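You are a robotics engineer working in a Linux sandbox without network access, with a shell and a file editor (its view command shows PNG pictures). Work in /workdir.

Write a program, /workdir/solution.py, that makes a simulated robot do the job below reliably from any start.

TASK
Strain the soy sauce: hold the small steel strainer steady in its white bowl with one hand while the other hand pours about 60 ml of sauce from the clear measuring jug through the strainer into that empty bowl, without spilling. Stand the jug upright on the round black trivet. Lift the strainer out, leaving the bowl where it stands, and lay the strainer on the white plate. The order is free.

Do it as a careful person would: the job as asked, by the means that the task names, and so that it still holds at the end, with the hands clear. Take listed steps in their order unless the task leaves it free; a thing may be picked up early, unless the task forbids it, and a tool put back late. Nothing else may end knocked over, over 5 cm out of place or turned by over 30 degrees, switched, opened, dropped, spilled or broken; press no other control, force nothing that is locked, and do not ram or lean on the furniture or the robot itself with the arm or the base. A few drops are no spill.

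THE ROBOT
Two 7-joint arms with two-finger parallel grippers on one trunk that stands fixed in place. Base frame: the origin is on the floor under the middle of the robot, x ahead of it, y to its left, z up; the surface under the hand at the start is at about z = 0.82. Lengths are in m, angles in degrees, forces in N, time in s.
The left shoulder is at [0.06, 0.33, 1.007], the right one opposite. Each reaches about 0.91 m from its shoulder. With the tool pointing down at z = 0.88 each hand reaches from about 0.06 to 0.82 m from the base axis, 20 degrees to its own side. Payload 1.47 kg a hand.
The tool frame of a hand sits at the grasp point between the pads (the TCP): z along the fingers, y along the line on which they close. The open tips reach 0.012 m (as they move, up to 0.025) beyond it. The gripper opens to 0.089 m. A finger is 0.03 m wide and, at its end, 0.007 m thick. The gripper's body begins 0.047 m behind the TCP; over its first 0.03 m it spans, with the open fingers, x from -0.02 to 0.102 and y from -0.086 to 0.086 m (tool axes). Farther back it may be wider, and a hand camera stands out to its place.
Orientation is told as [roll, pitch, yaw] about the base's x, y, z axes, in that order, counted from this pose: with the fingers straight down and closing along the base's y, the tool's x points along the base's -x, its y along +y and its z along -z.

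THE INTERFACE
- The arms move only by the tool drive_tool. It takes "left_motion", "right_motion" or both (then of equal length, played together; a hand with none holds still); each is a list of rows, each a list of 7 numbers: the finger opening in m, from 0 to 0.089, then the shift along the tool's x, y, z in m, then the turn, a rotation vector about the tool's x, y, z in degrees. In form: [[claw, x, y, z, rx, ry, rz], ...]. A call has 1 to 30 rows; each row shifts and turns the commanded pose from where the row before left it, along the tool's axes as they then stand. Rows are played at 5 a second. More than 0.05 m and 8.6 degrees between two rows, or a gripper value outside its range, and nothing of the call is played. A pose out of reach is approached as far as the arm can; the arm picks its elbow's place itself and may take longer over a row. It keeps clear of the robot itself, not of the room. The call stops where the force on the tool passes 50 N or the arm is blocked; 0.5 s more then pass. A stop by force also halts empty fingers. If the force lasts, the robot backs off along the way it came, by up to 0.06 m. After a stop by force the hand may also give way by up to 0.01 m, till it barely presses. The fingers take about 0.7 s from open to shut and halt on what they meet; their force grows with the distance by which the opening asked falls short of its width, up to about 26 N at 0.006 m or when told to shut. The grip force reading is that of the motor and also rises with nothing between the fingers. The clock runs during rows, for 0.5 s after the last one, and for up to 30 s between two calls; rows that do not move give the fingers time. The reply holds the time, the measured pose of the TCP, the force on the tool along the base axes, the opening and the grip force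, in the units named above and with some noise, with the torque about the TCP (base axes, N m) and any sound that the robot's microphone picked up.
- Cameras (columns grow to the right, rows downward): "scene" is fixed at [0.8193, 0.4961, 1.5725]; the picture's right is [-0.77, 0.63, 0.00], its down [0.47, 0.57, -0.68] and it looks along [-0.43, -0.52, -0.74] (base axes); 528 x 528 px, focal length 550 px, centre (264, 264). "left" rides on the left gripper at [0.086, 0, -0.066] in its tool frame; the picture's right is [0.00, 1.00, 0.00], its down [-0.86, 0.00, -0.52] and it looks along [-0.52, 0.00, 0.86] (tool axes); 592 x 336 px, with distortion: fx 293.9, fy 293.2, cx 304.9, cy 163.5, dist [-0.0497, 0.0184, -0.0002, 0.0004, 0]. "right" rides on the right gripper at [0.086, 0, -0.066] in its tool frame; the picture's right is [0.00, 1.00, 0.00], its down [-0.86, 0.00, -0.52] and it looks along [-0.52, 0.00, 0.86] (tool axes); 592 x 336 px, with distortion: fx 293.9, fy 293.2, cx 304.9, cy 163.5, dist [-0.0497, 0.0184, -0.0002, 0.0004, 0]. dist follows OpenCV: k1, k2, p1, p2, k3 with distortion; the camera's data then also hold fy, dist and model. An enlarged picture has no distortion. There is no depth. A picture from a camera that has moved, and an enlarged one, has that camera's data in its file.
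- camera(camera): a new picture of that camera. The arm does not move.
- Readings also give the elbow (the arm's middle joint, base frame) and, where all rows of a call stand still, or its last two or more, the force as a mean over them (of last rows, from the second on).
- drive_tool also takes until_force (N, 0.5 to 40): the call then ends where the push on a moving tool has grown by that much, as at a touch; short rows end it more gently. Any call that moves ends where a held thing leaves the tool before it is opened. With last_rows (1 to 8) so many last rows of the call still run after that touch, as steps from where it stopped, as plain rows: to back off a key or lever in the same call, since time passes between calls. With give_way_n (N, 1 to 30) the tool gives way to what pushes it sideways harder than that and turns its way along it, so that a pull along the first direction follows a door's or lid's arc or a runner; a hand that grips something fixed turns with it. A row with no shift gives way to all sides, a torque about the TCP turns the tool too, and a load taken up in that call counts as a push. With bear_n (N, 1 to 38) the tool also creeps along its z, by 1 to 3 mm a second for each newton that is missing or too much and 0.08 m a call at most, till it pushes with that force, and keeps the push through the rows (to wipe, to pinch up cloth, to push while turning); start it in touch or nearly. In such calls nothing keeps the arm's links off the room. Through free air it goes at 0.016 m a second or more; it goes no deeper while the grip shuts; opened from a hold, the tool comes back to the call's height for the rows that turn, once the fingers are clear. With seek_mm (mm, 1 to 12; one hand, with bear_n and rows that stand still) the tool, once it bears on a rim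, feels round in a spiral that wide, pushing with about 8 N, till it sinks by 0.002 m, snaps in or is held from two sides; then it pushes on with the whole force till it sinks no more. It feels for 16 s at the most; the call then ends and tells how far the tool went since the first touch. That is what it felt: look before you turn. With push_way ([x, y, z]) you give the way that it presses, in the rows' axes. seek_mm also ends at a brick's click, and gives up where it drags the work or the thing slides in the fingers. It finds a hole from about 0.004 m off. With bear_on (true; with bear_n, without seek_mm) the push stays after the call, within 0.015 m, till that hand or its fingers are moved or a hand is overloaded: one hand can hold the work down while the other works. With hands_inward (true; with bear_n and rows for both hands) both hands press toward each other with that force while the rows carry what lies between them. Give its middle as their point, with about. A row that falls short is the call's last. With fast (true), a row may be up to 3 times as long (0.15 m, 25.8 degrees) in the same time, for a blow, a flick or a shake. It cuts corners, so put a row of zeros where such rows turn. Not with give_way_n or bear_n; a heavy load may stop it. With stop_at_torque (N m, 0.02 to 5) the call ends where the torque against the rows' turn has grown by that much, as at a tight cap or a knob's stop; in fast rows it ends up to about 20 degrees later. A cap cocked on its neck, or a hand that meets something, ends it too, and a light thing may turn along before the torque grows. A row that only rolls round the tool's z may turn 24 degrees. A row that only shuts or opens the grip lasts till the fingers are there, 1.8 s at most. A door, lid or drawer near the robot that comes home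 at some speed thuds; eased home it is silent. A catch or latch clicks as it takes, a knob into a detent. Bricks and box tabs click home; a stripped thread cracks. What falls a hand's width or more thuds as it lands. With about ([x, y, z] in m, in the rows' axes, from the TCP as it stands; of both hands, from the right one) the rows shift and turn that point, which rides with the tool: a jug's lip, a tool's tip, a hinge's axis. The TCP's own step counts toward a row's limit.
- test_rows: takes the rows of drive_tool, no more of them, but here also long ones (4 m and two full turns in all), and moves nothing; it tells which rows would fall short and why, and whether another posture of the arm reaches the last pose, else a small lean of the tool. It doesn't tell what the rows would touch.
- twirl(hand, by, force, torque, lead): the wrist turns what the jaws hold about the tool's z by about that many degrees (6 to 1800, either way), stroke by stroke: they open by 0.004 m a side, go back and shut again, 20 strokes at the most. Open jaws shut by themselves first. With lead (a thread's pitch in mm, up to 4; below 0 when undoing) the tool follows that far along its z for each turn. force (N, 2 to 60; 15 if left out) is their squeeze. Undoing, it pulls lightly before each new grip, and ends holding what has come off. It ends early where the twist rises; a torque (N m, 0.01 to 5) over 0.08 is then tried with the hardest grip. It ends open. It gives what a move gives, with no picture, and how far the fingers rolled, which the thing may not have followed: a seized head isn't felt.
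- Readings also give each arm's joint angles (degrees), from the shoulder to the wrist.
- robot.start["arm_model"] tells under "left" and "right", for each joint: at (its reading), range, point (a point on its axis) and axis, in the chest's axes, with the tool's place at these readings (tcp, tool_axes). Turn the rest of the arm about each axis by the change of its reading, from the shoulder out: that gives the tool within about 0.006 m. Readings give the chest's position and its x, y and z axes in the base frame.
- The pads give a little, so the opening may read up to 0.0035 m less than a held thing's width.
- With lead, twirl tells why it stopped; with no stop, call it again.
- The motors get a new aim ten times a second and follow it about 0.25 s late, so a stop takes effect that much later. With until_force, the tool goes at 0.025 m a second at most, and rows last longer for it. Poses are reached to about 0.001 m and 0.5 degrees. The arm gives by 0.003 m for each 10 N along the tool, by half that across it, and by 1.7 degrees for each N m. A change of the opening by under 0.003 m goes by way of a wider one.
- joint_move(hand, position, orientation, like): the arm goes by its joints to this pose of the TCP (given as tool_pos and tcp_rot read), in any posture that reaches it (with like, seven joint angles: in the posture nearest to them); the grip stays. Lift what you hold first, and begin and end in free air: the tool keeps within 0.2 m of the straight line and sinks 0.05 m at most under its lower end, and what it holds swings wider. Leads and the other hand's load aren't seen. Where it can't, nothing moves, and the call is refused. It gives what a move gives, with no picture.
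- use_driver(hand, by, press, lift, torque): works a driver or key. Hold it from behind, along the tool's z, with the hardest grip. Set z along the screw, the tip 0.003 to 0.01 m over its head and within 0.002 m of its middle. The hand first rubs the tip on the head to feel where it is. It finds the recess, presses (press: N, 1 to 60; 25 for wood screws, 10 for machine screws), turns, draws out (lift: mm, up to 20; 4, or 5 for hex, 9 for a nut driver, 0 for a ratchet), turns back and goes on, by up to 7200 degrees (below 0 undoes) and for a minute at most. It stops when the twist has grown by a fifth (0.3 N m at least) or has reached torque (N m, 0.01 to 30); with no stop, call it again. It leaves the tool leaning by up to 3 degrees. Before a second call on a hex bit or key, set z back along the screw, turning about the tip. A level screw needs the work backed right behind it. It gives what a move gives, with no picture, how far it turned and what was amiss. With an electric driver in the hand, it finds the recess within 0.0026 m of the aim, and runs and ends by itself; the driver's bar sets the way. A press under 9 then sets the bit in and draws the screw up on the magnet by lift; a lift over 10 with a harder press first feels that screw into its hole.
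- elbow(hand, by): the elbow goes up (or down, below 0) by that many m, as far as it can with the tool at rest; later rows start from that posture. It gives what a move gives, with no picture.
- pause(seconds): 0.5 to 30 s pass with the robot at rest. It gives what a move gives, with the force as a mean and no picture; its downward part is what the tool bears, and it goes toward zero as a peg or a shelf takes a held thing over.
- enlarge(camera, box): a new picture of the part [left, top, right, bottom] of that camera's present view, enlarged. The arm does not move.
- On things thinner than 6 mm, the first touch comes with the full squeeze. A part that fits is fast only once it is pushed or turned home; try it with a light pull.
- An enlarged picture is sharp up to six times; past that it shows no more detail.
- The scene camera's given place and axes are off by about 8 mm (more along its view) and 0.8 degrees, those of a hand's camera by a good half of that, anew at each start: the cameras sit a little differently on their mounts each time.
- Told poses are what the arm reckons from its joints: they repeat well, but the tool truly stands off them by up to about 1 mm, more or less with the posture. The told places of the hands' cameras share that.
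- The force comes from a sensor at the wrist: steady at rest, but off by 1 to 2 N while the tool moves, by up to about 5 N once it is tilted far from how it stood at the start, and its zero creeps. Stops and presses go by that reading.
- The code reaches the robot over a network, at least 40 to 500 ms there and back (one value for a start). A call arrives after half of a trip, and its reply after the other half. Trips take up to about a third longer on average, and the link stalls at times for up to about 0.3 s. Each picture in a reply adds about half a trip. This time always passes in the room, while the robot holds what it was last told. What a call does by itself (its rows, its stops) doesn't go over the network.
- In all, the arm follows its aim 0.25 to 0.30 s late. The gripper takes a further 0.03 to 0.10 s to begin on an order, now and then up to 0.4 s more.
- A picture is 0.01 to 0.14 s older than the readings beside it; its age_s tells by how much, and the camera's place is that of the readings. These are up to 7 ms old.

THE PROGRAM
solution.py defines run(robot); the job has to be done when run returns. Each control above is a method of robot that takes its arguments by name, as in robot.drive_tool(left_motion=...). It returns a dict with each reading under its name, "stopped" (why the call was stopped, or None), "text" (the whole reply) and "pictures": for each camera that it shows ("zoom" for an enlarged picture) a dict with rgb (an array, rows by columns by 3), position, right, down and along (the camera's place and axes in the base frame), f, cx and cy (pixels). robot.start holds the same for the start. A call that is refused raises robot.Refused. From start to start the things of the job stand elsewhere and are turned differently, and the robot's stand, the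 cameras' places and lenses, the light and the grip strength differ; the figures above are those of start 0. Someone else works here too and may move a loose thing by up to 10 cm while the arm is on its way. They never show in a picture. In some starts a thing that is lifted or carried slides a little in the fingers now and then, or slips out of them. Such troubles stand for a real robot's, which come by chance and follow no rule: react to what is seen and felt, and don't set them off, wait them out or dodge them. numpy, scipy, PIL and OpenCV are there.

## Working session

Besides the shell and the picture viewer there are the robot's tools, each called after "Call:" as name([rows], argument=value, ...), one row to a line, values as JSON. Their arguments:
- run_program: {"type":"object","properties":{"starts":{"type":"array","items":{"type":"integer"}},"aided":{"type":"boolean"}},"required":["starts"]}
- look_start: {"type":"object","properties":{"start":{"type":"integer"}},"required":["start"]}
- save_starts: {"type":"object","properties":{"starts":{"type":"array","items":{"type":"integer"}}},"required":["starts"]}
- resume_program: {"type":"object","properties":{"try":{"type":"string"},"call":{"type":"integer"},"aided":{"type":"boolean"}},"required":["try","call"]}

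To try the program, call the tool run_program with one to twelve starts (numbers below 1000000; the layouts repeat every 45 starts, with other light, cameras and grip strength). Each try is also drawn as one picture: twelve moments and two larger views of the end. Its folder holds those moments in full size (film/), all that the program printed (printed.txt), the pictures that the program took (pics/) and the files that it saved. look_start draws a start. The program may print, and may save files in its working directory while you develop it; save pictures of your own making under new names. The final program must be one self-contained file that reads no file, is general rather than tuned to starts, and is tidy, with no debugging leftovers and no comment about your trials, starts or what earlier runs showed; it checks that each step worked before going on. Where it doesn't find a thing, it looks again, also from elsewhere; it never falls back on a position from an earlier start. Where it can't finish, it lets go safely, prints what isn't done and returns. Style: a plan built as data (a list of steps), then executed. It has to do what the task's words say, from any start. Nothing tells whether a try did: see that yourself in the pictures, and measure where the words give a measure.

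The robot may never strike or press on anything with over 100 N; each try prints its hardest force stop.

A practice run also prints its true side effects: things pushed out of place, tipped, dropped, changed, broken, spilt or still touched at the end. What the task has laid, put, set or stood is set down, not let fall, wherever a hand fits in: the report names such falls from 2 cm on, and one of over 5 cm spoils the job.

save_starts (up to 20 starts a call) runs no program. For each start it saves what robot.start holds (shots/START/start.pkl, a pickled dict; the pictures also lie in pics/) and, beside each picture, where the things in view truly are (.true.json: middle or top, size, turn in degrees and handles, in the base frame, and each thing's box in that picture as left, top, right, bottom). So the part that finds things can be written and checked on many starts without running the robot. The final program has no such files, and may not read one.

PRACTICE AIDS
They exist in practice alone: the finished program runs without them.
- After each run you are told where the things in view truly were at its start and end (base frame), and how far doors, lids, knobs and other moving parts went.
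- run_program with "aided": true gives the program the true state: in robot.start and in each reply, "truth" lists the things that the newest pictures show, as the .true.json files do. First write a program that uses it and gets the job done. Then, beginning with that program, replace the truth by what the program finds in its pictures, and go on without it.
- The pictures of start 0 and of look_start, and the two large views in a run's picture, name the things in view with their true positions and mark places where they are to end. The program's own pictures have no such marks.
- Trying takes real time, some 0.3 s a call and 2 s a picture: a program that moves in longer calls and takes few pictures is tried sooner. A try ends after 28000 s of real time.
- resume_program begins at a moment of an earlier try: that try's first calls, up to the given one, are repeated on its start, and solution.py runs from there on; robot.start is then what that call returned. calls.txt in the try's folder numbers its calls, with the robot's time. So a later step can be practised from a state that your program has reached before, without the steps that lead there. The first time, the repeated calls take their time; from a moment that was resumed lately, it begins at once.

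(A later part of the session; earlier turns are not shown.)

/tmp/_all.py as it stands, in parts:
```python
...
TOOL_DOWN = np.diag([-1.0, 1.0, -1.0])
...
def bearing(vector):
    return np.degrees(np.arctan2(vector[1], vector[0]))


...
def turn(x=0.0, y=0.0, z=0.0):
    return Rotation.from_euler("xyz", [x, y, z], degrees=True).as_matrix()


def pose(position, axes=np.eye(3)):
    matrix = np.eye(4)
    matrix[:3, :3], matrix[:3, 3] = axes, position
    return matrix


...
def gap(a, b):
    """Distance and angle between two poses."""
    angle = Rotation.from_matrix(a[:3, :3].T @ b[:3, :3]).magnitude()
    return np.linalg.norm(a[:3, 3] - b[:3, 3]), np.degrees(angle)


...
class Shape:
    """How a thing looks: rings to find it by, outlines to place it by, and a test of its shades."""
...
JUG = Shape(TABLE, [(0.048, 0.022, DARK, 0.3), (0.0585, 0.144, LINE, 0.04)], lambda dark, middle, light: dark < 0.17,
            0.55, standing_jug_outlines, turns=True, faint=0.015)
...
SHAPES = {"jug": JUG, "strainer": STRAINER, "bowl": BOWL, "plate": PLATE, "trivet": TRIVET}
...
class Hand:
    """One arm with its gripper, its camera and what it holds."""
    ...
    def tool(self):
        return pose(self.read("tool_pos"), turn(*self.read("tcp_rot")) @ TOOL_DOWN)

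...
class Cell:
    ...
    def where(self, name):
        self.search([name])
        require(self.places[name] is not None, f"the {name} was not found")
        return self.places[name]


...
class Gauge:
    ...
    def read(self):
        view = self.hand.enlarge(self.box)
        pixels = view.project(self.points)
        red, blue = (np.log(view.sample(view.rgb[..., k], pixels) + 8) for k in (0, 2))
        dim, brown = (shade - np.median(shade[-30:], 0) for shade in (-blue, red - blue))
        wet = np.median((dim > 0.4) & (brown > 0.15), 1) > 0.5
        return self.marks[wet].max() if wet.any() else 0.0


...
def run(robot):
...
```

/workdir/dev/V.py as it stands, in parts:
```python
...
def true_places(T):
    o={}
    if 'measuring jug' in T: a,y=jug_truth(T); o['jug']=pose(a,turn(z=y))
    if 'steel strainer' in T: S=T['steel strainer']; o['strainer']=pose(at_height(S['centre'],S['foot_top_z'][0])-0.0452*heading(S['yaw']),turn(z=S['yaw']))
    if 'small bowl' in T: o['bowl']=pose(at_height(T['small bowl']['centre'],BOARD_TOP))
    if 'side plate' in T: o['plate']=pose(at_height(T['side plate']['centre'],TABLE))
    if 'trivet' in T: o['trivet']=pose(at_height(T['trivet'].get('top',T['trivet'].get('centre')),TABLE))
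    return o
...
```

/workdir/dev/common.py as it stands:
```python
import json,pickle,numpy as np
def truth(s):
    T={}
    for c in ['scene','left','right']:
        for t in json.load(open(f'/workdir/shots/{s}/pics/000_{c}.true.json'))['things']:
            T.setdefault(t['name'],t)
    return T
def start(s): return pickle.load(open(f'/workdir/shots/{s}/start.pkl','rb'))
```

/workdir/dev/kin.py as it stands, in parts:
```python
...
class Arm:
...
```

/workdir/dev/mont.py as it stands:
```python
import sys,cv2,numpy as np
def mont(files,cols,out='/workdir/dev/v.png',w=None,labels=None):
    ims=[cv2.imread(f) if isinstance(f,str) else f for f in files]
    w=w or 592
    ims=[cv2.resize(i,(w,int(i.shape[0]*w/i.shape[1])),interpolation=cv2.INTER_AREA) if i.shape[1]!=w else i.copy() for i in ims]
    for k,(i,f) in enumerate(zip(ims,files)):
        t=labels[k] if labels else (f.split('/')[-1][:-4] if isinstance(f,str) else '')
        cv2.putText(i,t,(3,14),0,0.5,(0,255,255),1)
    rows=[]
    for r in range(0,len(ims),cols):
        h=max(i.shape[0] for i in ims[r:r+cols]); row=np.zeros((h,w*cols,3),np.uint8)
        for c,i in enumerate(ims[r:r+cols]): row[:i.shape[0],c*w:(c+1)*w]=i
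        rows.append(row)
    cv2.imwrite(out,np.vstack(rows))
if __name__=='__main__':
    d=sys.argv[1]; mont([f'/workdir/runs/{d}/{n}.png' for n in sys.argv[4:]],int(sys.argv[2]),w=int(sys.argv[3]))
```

View /workdir/dev/v.png

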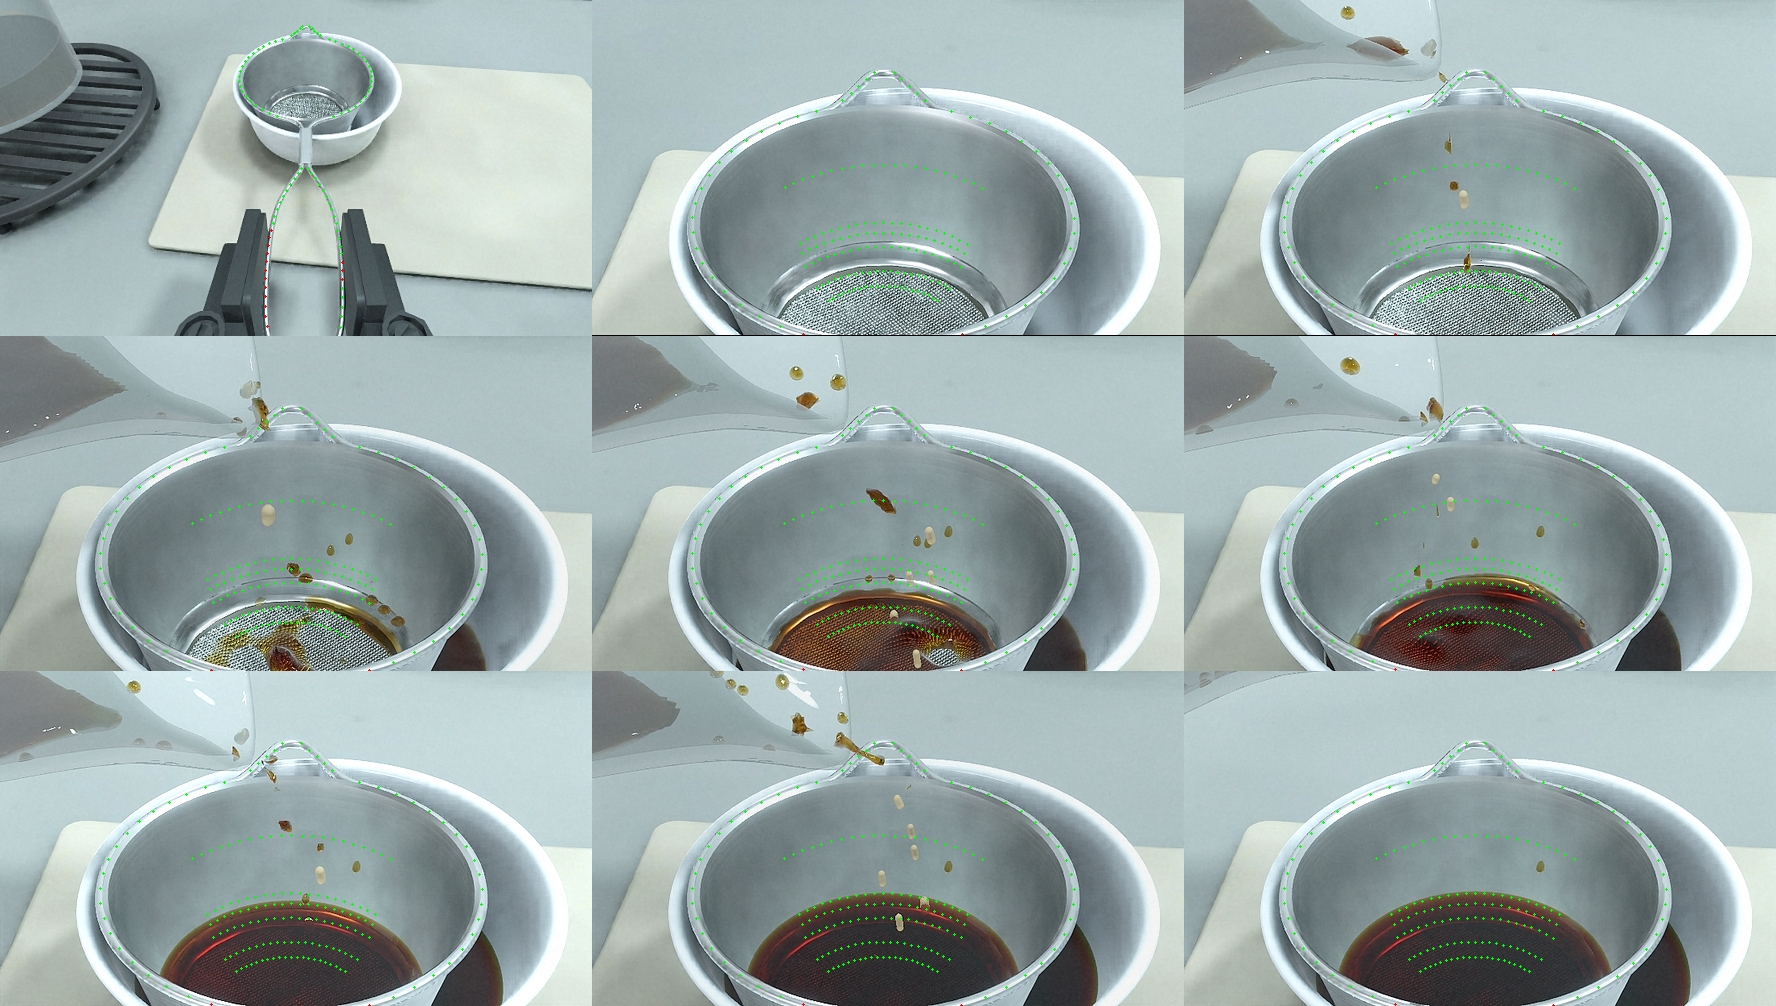

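```bash
cd /workdir/src; python - <<'EOF'
e=open('e_steps.py').read()
e=e.replace("        wet = np.median((dim > 0.4) & (brown > 0.15), 1) > 0.5\n","        wet = ((dim > 0.4) & (brown > 0.15)).mean(1) > np.where(self.marks < 18, 0.2, 0.5)\n")
open('e_steps.py','w').write(e)
EOF
cd ../dev; cat > mock.py <<'EOF'
import V
from V import *
from kin import Arm
NS=V.__dict__
def segdist(a,b,c,d):
    P=np.linspace(a,b,8); Q=np.linspace(c,d,8); return np.linalg.norm(P[:,None]-Q[None],axis=2).min()
class Refused(Exception): pass
class Mock:
    Refused=Refused
    def __init__(s,n,verbose=False):
        s.S=start(n); s.T=truth(n); s.W=true_places(s.T); s.A={h:Arm(s.S,h) for h in('left','right')}; s.q={h:np.radians(s.S[h+'_joint angles']) for h in s.A}
        s.cmd={h:s.fk(h) for h in s.A}; s.open={h:0.089 for h in s.A}; s.att={h:None for h in s.A}; s.t=0; s.v=verbose; s.stat={}; s.ml=0; s.start={**s.S,**s.state()}
        for h in s.A: s.start[h+'_tool_pos']=s.S[h+'_tool_pos']
    def fk(s,h): return pose(*s.A[h].fk(s.q[h])[:2])
    def note(s,k,v):
        import inspect
        if k not in s.stat or v<s.stat[k][0]:
            fr=[f for f in inspect.stack(0) if f.filename=='/tmp/_all.py' and f.function in('slide_jug','take_jug','take_strainer','pour','stand_jug','check_jug','lay_strainer','check_strainer','survey','sight_jug')]
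            s.stat[k]=(v,'%s:%d'%(fr[0].function,fr[0].lineno) if fr else '')
    def state(s):
        r=dict(stopped=None,t=s.t)
        for h in s.A:
            M=s.fk(h); r[h+'_tool_pos']=M[:3,3]; r[h+'_tcp_rot']=Rotation.from_matrix(M[:3,:3]@TOOL_DOWN.T).as_euler('xyz',degrees=True); r[h+'_opening']=s.open[h]; r[h+'_joint angles']=np.degrees(s.q[h])
            f=0
            if s.att[h] and s.att[h][0]=='jug': f=max(0,(0.838-s.W['jug'][2,3]))*1500
            r[h+'_ft_force']=[0,0,f]
        return r
    def step(s,h,G):
        A=s.A[h]; q=s.q[h]
        for it in range(4):
            tp,tR,Pp,Ax=A.fk(q); e=np.r_[G[:3,3]-tp,0.3*Rotation.from_matrix(G[:3,:3]@tR.T).as_rotvec()]
            if np.linalg.norm(e)<1e-4: break
            J=np.r_[np.cross(Ax,tp-Pp).T,0.3*Ax.T]; free=np.ones(7)
            for _ in range(2):
                Jw=J*free; dq=Jw.T@np.linalg.solve(Jw@Jw.T+1e-5*np.eye(6),e); bad=(q+dq<A.lim[:,0])|(q+dq>A.lim[:,1])
                if not bad.any(): break
                free[bad]=0
            q=np.clip(q+dq*min(1,0.3/np.abs(dq).max()),A.lim[:,0],A.lim[:,1])
        s.note(h[0]+'speed',-np.degrees(np.abs(q-s.q[h]).max())); s.q[h]=q
    def links(s,h):
        tp,tR,P,_=s.A[h].fk(s.q[h]); return [(P[0],P[2]),(P[3],P[4]),(P[4],P[6]),(P[6],tp-0.06*tR[:,2])],P
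    def check(s,h):
        A=s.A[h]; q=s.q[h]; m=np.degrees(np.minimum(q-A.lim[:,0],A.lim[:,1]-q)); s.note(h[0]+'lim',m.min()+0.01*m.argmin()-m.min()%0.1+0.01)
        L,PL=s.links('left'); R,PR=s.links('right'); s.note('arms',min(segdist(*a,*b) for a in L for b in R))
        own,P=(L,PL) if h=='left' else (R,PR)
        s.note(h[0]+'wristz',P[4][2]); s.note(h[0]+'elbz',P[3][2])
        s.note(h[0]+'pole',min(segdist(*a,np.array([0,0,0.8]),np.array([0,0,1.6])) for a in own[1:]))
        s.note(h[0]+'base',min(segdist(*a,np.array([0.06,y,0.8]),np.array([0.06,y,1.03])) for a in own[2:] for y in(-.33,.33)))
    def drive_tool(s,left_motion=None,right_motion=None,until_force=None):
        h='left' if left_motion else 'right'; stop=None
        for r in left_motion or right_motion:
            assert np.linalg.norm(r[1:4])<=0.05 and np.linalg.norm(r[4:])<=8.6,r
            s.cmd[h]=s.cmd[h]@pose(r[1:4],Rotation.from_rotvec(r[4:],degrees=True).as_matrix()); s.step(h,s.cmd[h]); s.t+=0.2; s.check(h); M=s.fk(h)
            if r[0]==0 and s.att[h] is None:
                n='jug' if h=='left' else 'strainer'; s.att[h]=(n,np.linalg.inv(M)@s.W[n]); s.open[h]=0.029 if h=='right' else 0.022 if M[2,2]<-0.9 else 0.01
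            if r[0]>0: s.att[h]=None; s.open[h]=r[0]
            if s.att[h]: s.W[s.att[h][0]]=M@s.att[h][1]
            s.ml=max(s.ml,14*(np.degrees(np.arccos(min(1,s.W['jug'][2,2])))-68))
            if until_force and s.state()[h+'_ft_force'][2]>until_force: stop='touch'; break
        s.t+=1
        if gap(s.cmd[h],s.fk(h))[0]>0.003: s.cmd[h]=s.fk(h)
        if s.v: print(h[0],round(s.t),s.fk(h)[:3,3].round(3),np.degrees(s.q[h]).round(),s.links(h)[1][3].round(2))
        return {**s.state(),'stopped':stop}
    def elbow(s,hand,by):
        A=s.A[hand]; G=s.fk(hand); z0=s.links(hand)[1][3][2]
        for k in range(100):
            q=s.q[hand].copy(); tp,tR,P,Ax=A.fk(q); J=np.r_[np.cross(Ax,tp-P).T,Ax.T]; n=np.linalg.svd(J)[2][-1]
            dz=(np.cross(Ax[:3],P[3]-P[:3])[:,2]*n[:3]).sum(); q2=q+0.04*n*np.sign(dz)
            if ((q2<A.lim[:,0]+0.05)|(q2>A.lim[:,1]-0.05)).any(): break
            s.q[hand]=q2; s.step(hand,G)
            if s.links(hand)[1][3][2]<=P[3][2]+2e-4: s.q[hand]=q; break
            s.check(hand)
        s.t+=2
        if s.v: print('  elbow',hand[0],np.degrees(s.q[hand]).round(),s.links(hand)[1][3].round(2))
        return s.state()
    def pause(s,seconds): s.t+=seconds; return s.state()
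class FV:
    def __init__(s,h): s.hidden=np.zeros(1); s.h=h
    def hide(s,p): pass
def install(M):
    nm=lambda sh:'jug' if sh.rings is JUG.rings else [k for k,v in SHAPES.items() if v.rings is sh.rings][0]
    NS['calibrate']=lambda *a:np.eye(4)
    Hand.look=lambda h:FV(h); Hand.tool_in=lambda h,v:h.tool()
    def find(sh,view,area,base,least):
        p=M.W[nm(sh)]; return p.copy() if area[0][0]<p[0,3]<area[0][1] and area[1][0]<p[1,3]<area[1][1] else None
    Shape.find=find; Shape.match=lambda *a:1.0; Shape.adjust=lambda sh,*a,**k:M.W[nm(sh)].copy()
    def clearances(view,jug):
        B=M.W['bowl'][:3,3]; discs=[(M.W['plate'][:3,3],0.1),(M.W['trivet'][:3,3],0.09),(B+[-0.296,0.545,0],0.09)]+[(B+[-x,-0.12*x+0.006,0],0.015) for x in(0.15,0.1)]+[(B+[-0.1,y,0],0) for y in(0.085,0,-0.1)]+[(B+[x,0.34,0],0.01) for x in(-0.17,-0.1,0)]
        return lambda P:np.minimum(np.min([np.hypot(*(P-c)[...,:2].T)-r for c,r in discs],0),P[...,0]-(B[0]-0.47))
    NS['clearances']=clearances
    class G:
        def __init__(s,h): s.basket=M.W['strainer'].copy()
        def read(s): return M.ml if M.ml>15 else 0
    NS['Gauge']=G
if __name__=='__main__':
    a=[int(x) for x in sys.argv[1].split(',')]; a=range(a[0],a[1]) if len(a)==2 else a
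    for n in a:
        M=Mock(n,len(sys.argv)>2); install(M); NS['print']=lambda *x:None if 'About' in x[0] else print('   !!',*x); run(M)
        lim=dict(llim=6,rlim=6,arms=0.17,lspeed=-22,rspeed=-22,lwristz=0.95,rwristz=0.92,lelbz=1.15,relbz=1.15,lpole=0.13,rpole=0.13,lbase=0.17,rbase=0.17)
        print(n,'t',round(M.t),' '.join('%s=%.2f@%s'%(k,*M.stat[k]) for k in lim if M.stat[k][0]<lim[k]),flush=True)
EOF
export OMP_NUM_THREADS=1; time python mock.py 35 v
```

```text
r 7 [ 0.35  -0.36   1.193] [-16. -57.  -1. 134.  15.  73. -29.] [-0.15 -0.27  1.21]
r 9 [ 0.348 -0.381  1.194] [-22. -60.   2. 137.  14.  69. -22.] [-0.15 -0.24  1.2 ]
l 16 [0.522 0.122 1.142] [ 16. -24.   9. 132. -14.  28.  23.] [-0.01  0.34  1.3 ]
l 18 [0.534 0.119 1.139] [  4. -22.  22. 129. -27.  29.  46.] [-0.01  0.31  1.3 ]
r 20 [ 0.348 -0.381  1.194] [-22. -60.   2. 137.  14.  69. -22.] [-0.15 -0.24  1.2 ]
l 22 [0.376 0.139 1.213] [ 18. -42.  16. 124.  -9.  66.  34.] [-0.1   0.36  1.26]
l 24 [0.412 0.112 1.082] [ 16. -35.  20. 139. -10.  47.  40.] [-0.07  0.35  1.27]
l 31 [0.551 0.13  1.043] [  42.   12.  -23.   91.    5.   79. -144.] [0.15 0.27 1.28]
l 33 [0.556 0.131 1.042] [  42.   12.  -23.   91.    5.   78. -149.] [0.15 0.27 1.28]
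l 35 [0.556 0.131 0.982] [  42.   13.  -23.  100.    5.   68. -150.] [0.16 0.27 1.28]
l 38 [0.556 0.131 0.942] [  42.   14.  -22.  104.    6.   62. -150.] [0.16 0.26 1.28]
l 39 [0.556 0.131 0.942] [  42.   14.  -22.  104.    6.   62. -150.] [0.16 0.26 1.28]
l 42 [0.55  0.213 0.944] [  38.    8.  -26.  112.    4.   61. -158.] [0.14 0.29 1.29]
l 49 [0.39  0.238 0.944] [ 28. -24. -12. 144.  -6.  60. -10.] [0.   0.37 1.3 ]
l 50 [0.39  0.238 0.942] [ 28. -24. -12. 144.  -6.  60. -10.] [0.   0.37 1.3 ]
l 51 [0.39  0.238 0.942] [ 28. -24. -12. 144.  -6.  60. -10.] [0.   0.37 1.3 ]
l 54 [0.39  0.238 1.072] [ 29. -27. -10. 125.  -5.  82. -10.] [-0.01  0.38  1.29]
l 59 [0.348 0.18  1.076] [-26. -64.  74. 136. -19.  75.  96.] [-0.15  0.17  1.15]
  elbow l [ 24.  -9.  42. 131. -54. 108. 132.] [0.04 0.3  1.3 ]
l 65 [0.348 0.18  0.936] [ 25.  12.  43. 135. -56. 106. 156.] [0.14 0.25 1.28]
  elbow l [ 34.  11.  33. 135. -55. 104. 155.] [0.13 0.25 1.29]
l 70 [0.378 0.231 0.923] [ 29.   7.  29. 142. -61.  96. 154.] [0.12 0.27 1.29]
l 72 [0.378 0.231 0.923] [ 29.   7.  29. 142. -61.  96. 154.] [0.12 0.27 1.29]
l 74 [0.378 0.231 0.948] [ 29.   2.  30. 142. -60.  97. 150.] [0.1  0.28 1.3 ]
l 76 [0.378 0.231 0.963] [ 29.  -0.  30. 142. -60.  97. 147.] [0.09 0.29 1.3 ]
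l 80 [0.537 0.311 0.963] [ 14.  -0.  14. 143. -96.  70. 142.] [0.11 0.31 1.3 ]
  elbow l [ 14.  -0.  14. 143. -96.  70. 142.] [0.11 0.31 1.3 ]
l 86 [0.702 0.387 0.963] [   1.   17.    3.  120. -130.   45.  147.] [0.19 0.33 1.27]
  elbow l [   1.   17.    3.  120. -130.   45.  147.] [0.19 0.33 1.27]
r 93 [0.641 0.108 1.038] [-82. -58. 104.  95.  26.  19.  36.] [ 0.07 -0.07  1.15]
  elbow r [-126.  -26.  167.   90.  -68.   35.   93.] [ 0.17 -0.19  1.25]
r 97 [0.64  0.096 0.924] [-121.  -34.  158.   97. -106.   27.  134.] [ 0.18 -0.16  1.22]
  elbow r [-131.  -33.  172.   98. -110.   32.  132.] [ 0.2  -0.18  1.23]
r 102 [0.659 0.098 0.876] [-132.  -40.  172.   93. -114.   32.  137.] [ 0.22 -0.17  1.2 ]
r 104 [0.659 0.098 0.876] [-132.  -40.  172.   93. -114.   32.  137.] [ 0.22 -0.17  1.2 ]
l 106 [0.662 0.324 0.963] [   5.   10.    6.  129. -127.   49.  147.] [0.16 0.32 1.29]
l 112 [0.766 0.255 1.037] [   7.   20.    3.  105. -140.   34.   95.] [0.21 0.31 1.27]
  elbow l [   7.   20.    3.  105. -140.   34.   95.] [0.21 0.31 1.27]
l 116 [0.77  0.247 1.037] [   8.   20.    3.  105. -142.   34.   92.] [0.21 0.31 1.26]
l 118 [0.77  0.244 1.037] [   9.   21.    2.  105. -141.   35.   90.] [0.21 0.3  1.26]
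l 120 [0.77  0.242 1.037] [   9.   21.    2.  105. -141.   36.   89.] [0.21 0.3  1.26]
l 122 [0.77  0.239 1.036] [  10.   21.    2.  105. -141.   36.   87.] [0.21 0.3  1.26]
l 124 [0.77  0.236 1.036] [  10.   21.    2.  105. -140.   37.   86.] [0.21 0.3  1.26]
l 125 [0.77  0.233 1.036] [  11.   21.    2.  105. -140.   37.   85.] [0.21 0.3  1.26]
l 127 [0.77  0.23  1.035] [  11.   21.    2.  105. -139.   38.   83.] [0.21 0.3  1.26]
l 129 [0.77  0.227 1.034] [  11.   22.    2.  105. -139.   39.   82.] [0.21 0.3  1.26]
l 131 [0.77  0.224 1.033] [  12.   22.    2.  105. -139.   39.   81.] [0.21 0.3  1.26]
l 133 [0.77  0.221 1.033] [  12.   22.    2.  105. -139.   40.   79.] [0.21 0.29 1.26]
l 134 [0.77  0.218 1.032] [  13.   22.    2.  105. -138.   41.   78.] [0.22 0.29 1.26]
l 136 [0.77  0.215 1.034] [  13.   22.    2.  105. -138.   41.   76.] [0.21 0.29 1.26]
l 138 [0.77  0.213 1.035] [  14.   22.    2.  105. -137.   41.   75.] [0.21 0.29 1.26]
l 139 [0.77  0.212 1.036] [  14.   22.    2.  104. -137.   41.   75.] [0.21 0.29 1.26]
l 140 [0.77  0.212 1.036] [  14.   22.    2.  104. -137.   41.   75.] [0.21 0.29 1.26]
l 142 [0.77  0.212 1.036] [  14.   22.    2.  104. -137.   41.   74.] [0.21 0.29 1.26]
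l 143 [0.77  0.211 1.037] [  14.   22.    2.  104. -137.   41.   74.] [0.21 0.29 1.26]
l 145 [0.77  0.211 1.037] [  14.   22.    2.  104. -137.   41.   74.] [0.21 0.29 1.26]
l 146 [0.77  0.21  1.037] [  14.   22.    2.  104. -137.   41.   74.] [0.21 0.29 1.26]
l 147 [0.77  0.21  1.037] [  14.   22.    2.  104. -137.   41.   74.] [0.21 0.29 1.26]
l 150 [0.77  0.238 1.036] [  10.   21.    2.  105. -140.   36.   87.] [0.21 0.3  1.26]
l 157 [0.662 0.324 0.963] [   5.   10.    6.  129. -127.   49.  147.] [0.16 0.32 1.29]
l 160 [0.702 0.387 0.963] [   0.   17.    3.  120. -130.   45.  147.] [0.19 0.33 1.27]
  elbow l [   0.   17.    3.  120. -130.   45.  147.] [0.19 0.33 1.27]
l 163 [0.702 0.387 0.963] [   0.   17.    3.  120. -130.   45.  147.] [0.19 0.33 1.27]
l 165 [0.702 0.387 0.951] [   1.   18.    3.  120. -131.   47.  148.] [0.2  0.33 1.27]
l 168 [0.702 0.387 0.939] [   1.   19.    3.  120. -132.   48.  150.] [0.21 0.33 1.27]
l 170 [0.702 0.387 0.939] [   1.   19.    3.  120. -132.   48.  150.] [0.21 0.33 1.27]
l 172 [0.66  0.362 0.949] [   3.   12.    5.  129. -128.   51.  149.] [0.17 0.32 1.28]
l 174 [0.66  0.362 1.07 ] [   2.   -1.    4.  126. -116.   40.  131.] [0.11 0.33 1.3 ]
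l 177 [0.656 0.294 1.114] [  7.  -6.  -3. 120. -33.  20.  41.] [0.08 0.33 1.3 ]
l 180 [0.439 0.339 1.153] [ 15. -52. -12. 145. -18.  44.  12.] [-0.13  0.39  1.23]
r 183 [0.659 0.098 0.934] [-133.  -34.  172.   94. -107.   30.  129.] [ 0.21 -0.18  1.22]
r 187 [0.659 0.098 0.934] [-133.  -34.  172.   94. -107.   30.  129.] [ 0.21 -0.18  1.22]
r 190 [ 0.533 -0.028  0.924] [-122.  -18.  174.  120.  -83.   63.  134.] [ 0.14 -0.21  1.27]
  elbow r [-122.  -18.  174.  120.  -83.   63.  134.] [ 0.14 -0.21  1.27]
r 195 [ 0.439 -0.169  0.914] [-120.  -11.  174.  131.  -62.   83.  144.] [ 0.12 -0.24  1.29]
  elbow r [-120.  -11.  174.  131.  -62.   83.  144.] [ 0.12 -0.24  1.29]
r 200 [ 0.439 -0.169  0.873] [-121.  -17.  174.  131.  -62.   79.  148.] [ 0.13 -0.22  1.27]
r 201 [ 0.439 -0.169  0.873] [-121.  -17.  174.  131.  -62.   79.  148.] [ 0.13 -0.22  1.27]
r 204 [ 0.413 -0.131  0.892] [-115.  -16.  175.  127.  -57.   85.  147.] [ 0.12 -0.21  1.27]
r 206 [ 0.413 -0.131  1.07 ] [-113.    1.  175.  120.  -57.  101.  127.] [ 0.08 -0.29  1.3 ]
r 208 [ 0.428 -0.154  1.052] [-117.    9.  170.  123.  -49.   88.  120.] [ 0.07 -0.33  1.3 ]
r 210 [ 0.428 -0.154  1.07 ] [-117.   10.  170.  121.  -49.   91.  118.] [ 0.07 -0.33  1.3 ]
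35 t 210 rlim=0.03@lay_strainer:866 lspeed=-22.06@check_jug:781 lelbz=1.15@take_jug:732 lpole=0.08@take_jug:732 rpole=0.10@take_strainer:806
real	0m2.362s
user	0m2.297s
sys	0m0.032s
```

```bash
cd /workdir; grep -h -A1 joint_move runs/00[6-9]*/calls.txt | cut -c1-250 | head -12; grep -n "joint_move" dev/lib*.py dev/e*.py | head -5; cd dev; python - <<'EOF'
from V import *
from kin import Arm
rng=np.random.default_rng(0)
for h,sg in(('left',1),('right',-1)):
    A=Arm(start(0),h)
    for q in ([30,0,0,120,0,80,0],[30,0,0,120,0,80,40],[30,0,0,120,-50,80,40],[30,20,0,120,-120,40,140],[10,-50,0,140,0,60,20]):
        p,R,P,Ax=A.fk(np.radians(q)); sh=np.array([0.06,0.33*sg,1.007]); w=(P[4]-p)@R; out=bearing(P[4]-sh); pitch=np.degrees(np.arcsin(-Ax[4][2]*np.sign(Ax[4]@(P[4]-P[3]))))
        F=turn(z=out)@turn(y=90+pitch); print(h,q,w.round(3),round(out,1),round(pitch,1),Rotation.from_matrix(F.T@R).as_euler('ZYZ',degrees=True).round(1),(P[4]-sh).round(3))
print(np.linalg.norm(P[3]-P[1]),np.linalg.norm(P[4]-P[3]))
EOF
```

```text
1 5.0 s joint_move
2 6.7 s drive_tool
--
14 18.3 s joint_move
15 18.6 s camera
--
14 38.0 s joint_move
15 39.7 s drive_tool
--
36 73.6 s joint_move
37 75.3 s drive_tool
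--
dev/lib1.py:25:        s.last=s.r.joint_move(hand=h,position=[float(x) for x in p],orientation=to_rpy(R).tolist(),like=np.degrees(q).tolist()); s.cmd[h]=(np.array(p),R)
dev/e3.py:13:    r=robot.joint_move(hand='left',position=P.tolist(),orientation=to_rpy(R).tolist()); b.last=r; print(r['text'][:700])
dev/e3.py:21:    r=robot.joint_move(hand='left',position=(G+[0,0,0.1]).tolist(),orientation=to_rpy(R).tolist()); b.last=r; print(r['left_joint angles'])
left [30, 0, 0, 120, 0, 80, 0] [-0.076  0.    -0.247] -30.0 30.0 [   0.   80. -180.] [ 0.336 -0.194  0.189]
left [30, 0, 0, 120, 0, 80, 40] [-0.058 -0.049 -0.247] -30.0 30.0 [  0.  80. 140.] [ 0.336 -0.194  0.189]
left [30, 0, 0, 120, -50, 80, 40] [-0.058 -0.049 -0.247] -30.0 30.0 [ 50.  80. 140.] [ 0.336 -0.194  0.189]
left [30, 20, 0, 120, -120, 40, 140] [ 0.058 -0.049 -0.247] -30.0 50.0 [120.  40.  40.] [ 0.372 -0.215  0.045]
left [10, -50, 0, 140, 0, 60, 20] [-0.072 -0.026 -0.247] -10.0 -0.0 [ -0.  60. 160.] [ 0.15  -0.026  0.306]
right [30, 0, 0, 120, 0, 80, 0] [-0.076  0.    -0.247] 30.0 30.0 [ -0.  80. 180.] [0.336 0.194 0.189]
right [30, 0, 0, 120, 0, 80, 40] [-0.058  0.049 -0.247] 30.0 30.0 [  -0.   80. -140.] [0.336 0.194 0.189]
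right [30, 0, 0, 120, -50, 80, 40] [-0.058  0.049 -0.247] 30.0 30.0 [ -50.   80. -140.] [0.336 0.194 0.189]
right [30, 20, 0, 120, -120, 40, 140] [ 0.058  0.049 -0.247] 30.0 50.0 [-120.   40.  -40.] [0.372 0.215 0.045]
right [10, -50, 0, 140, 0, 60, 20] [-0.071  0.026 -0.247] 10.0 0.0 [  -0.   60. -160.] [0.15  0.026 0.306]
0.297698783600442 0.3512335974817897
```

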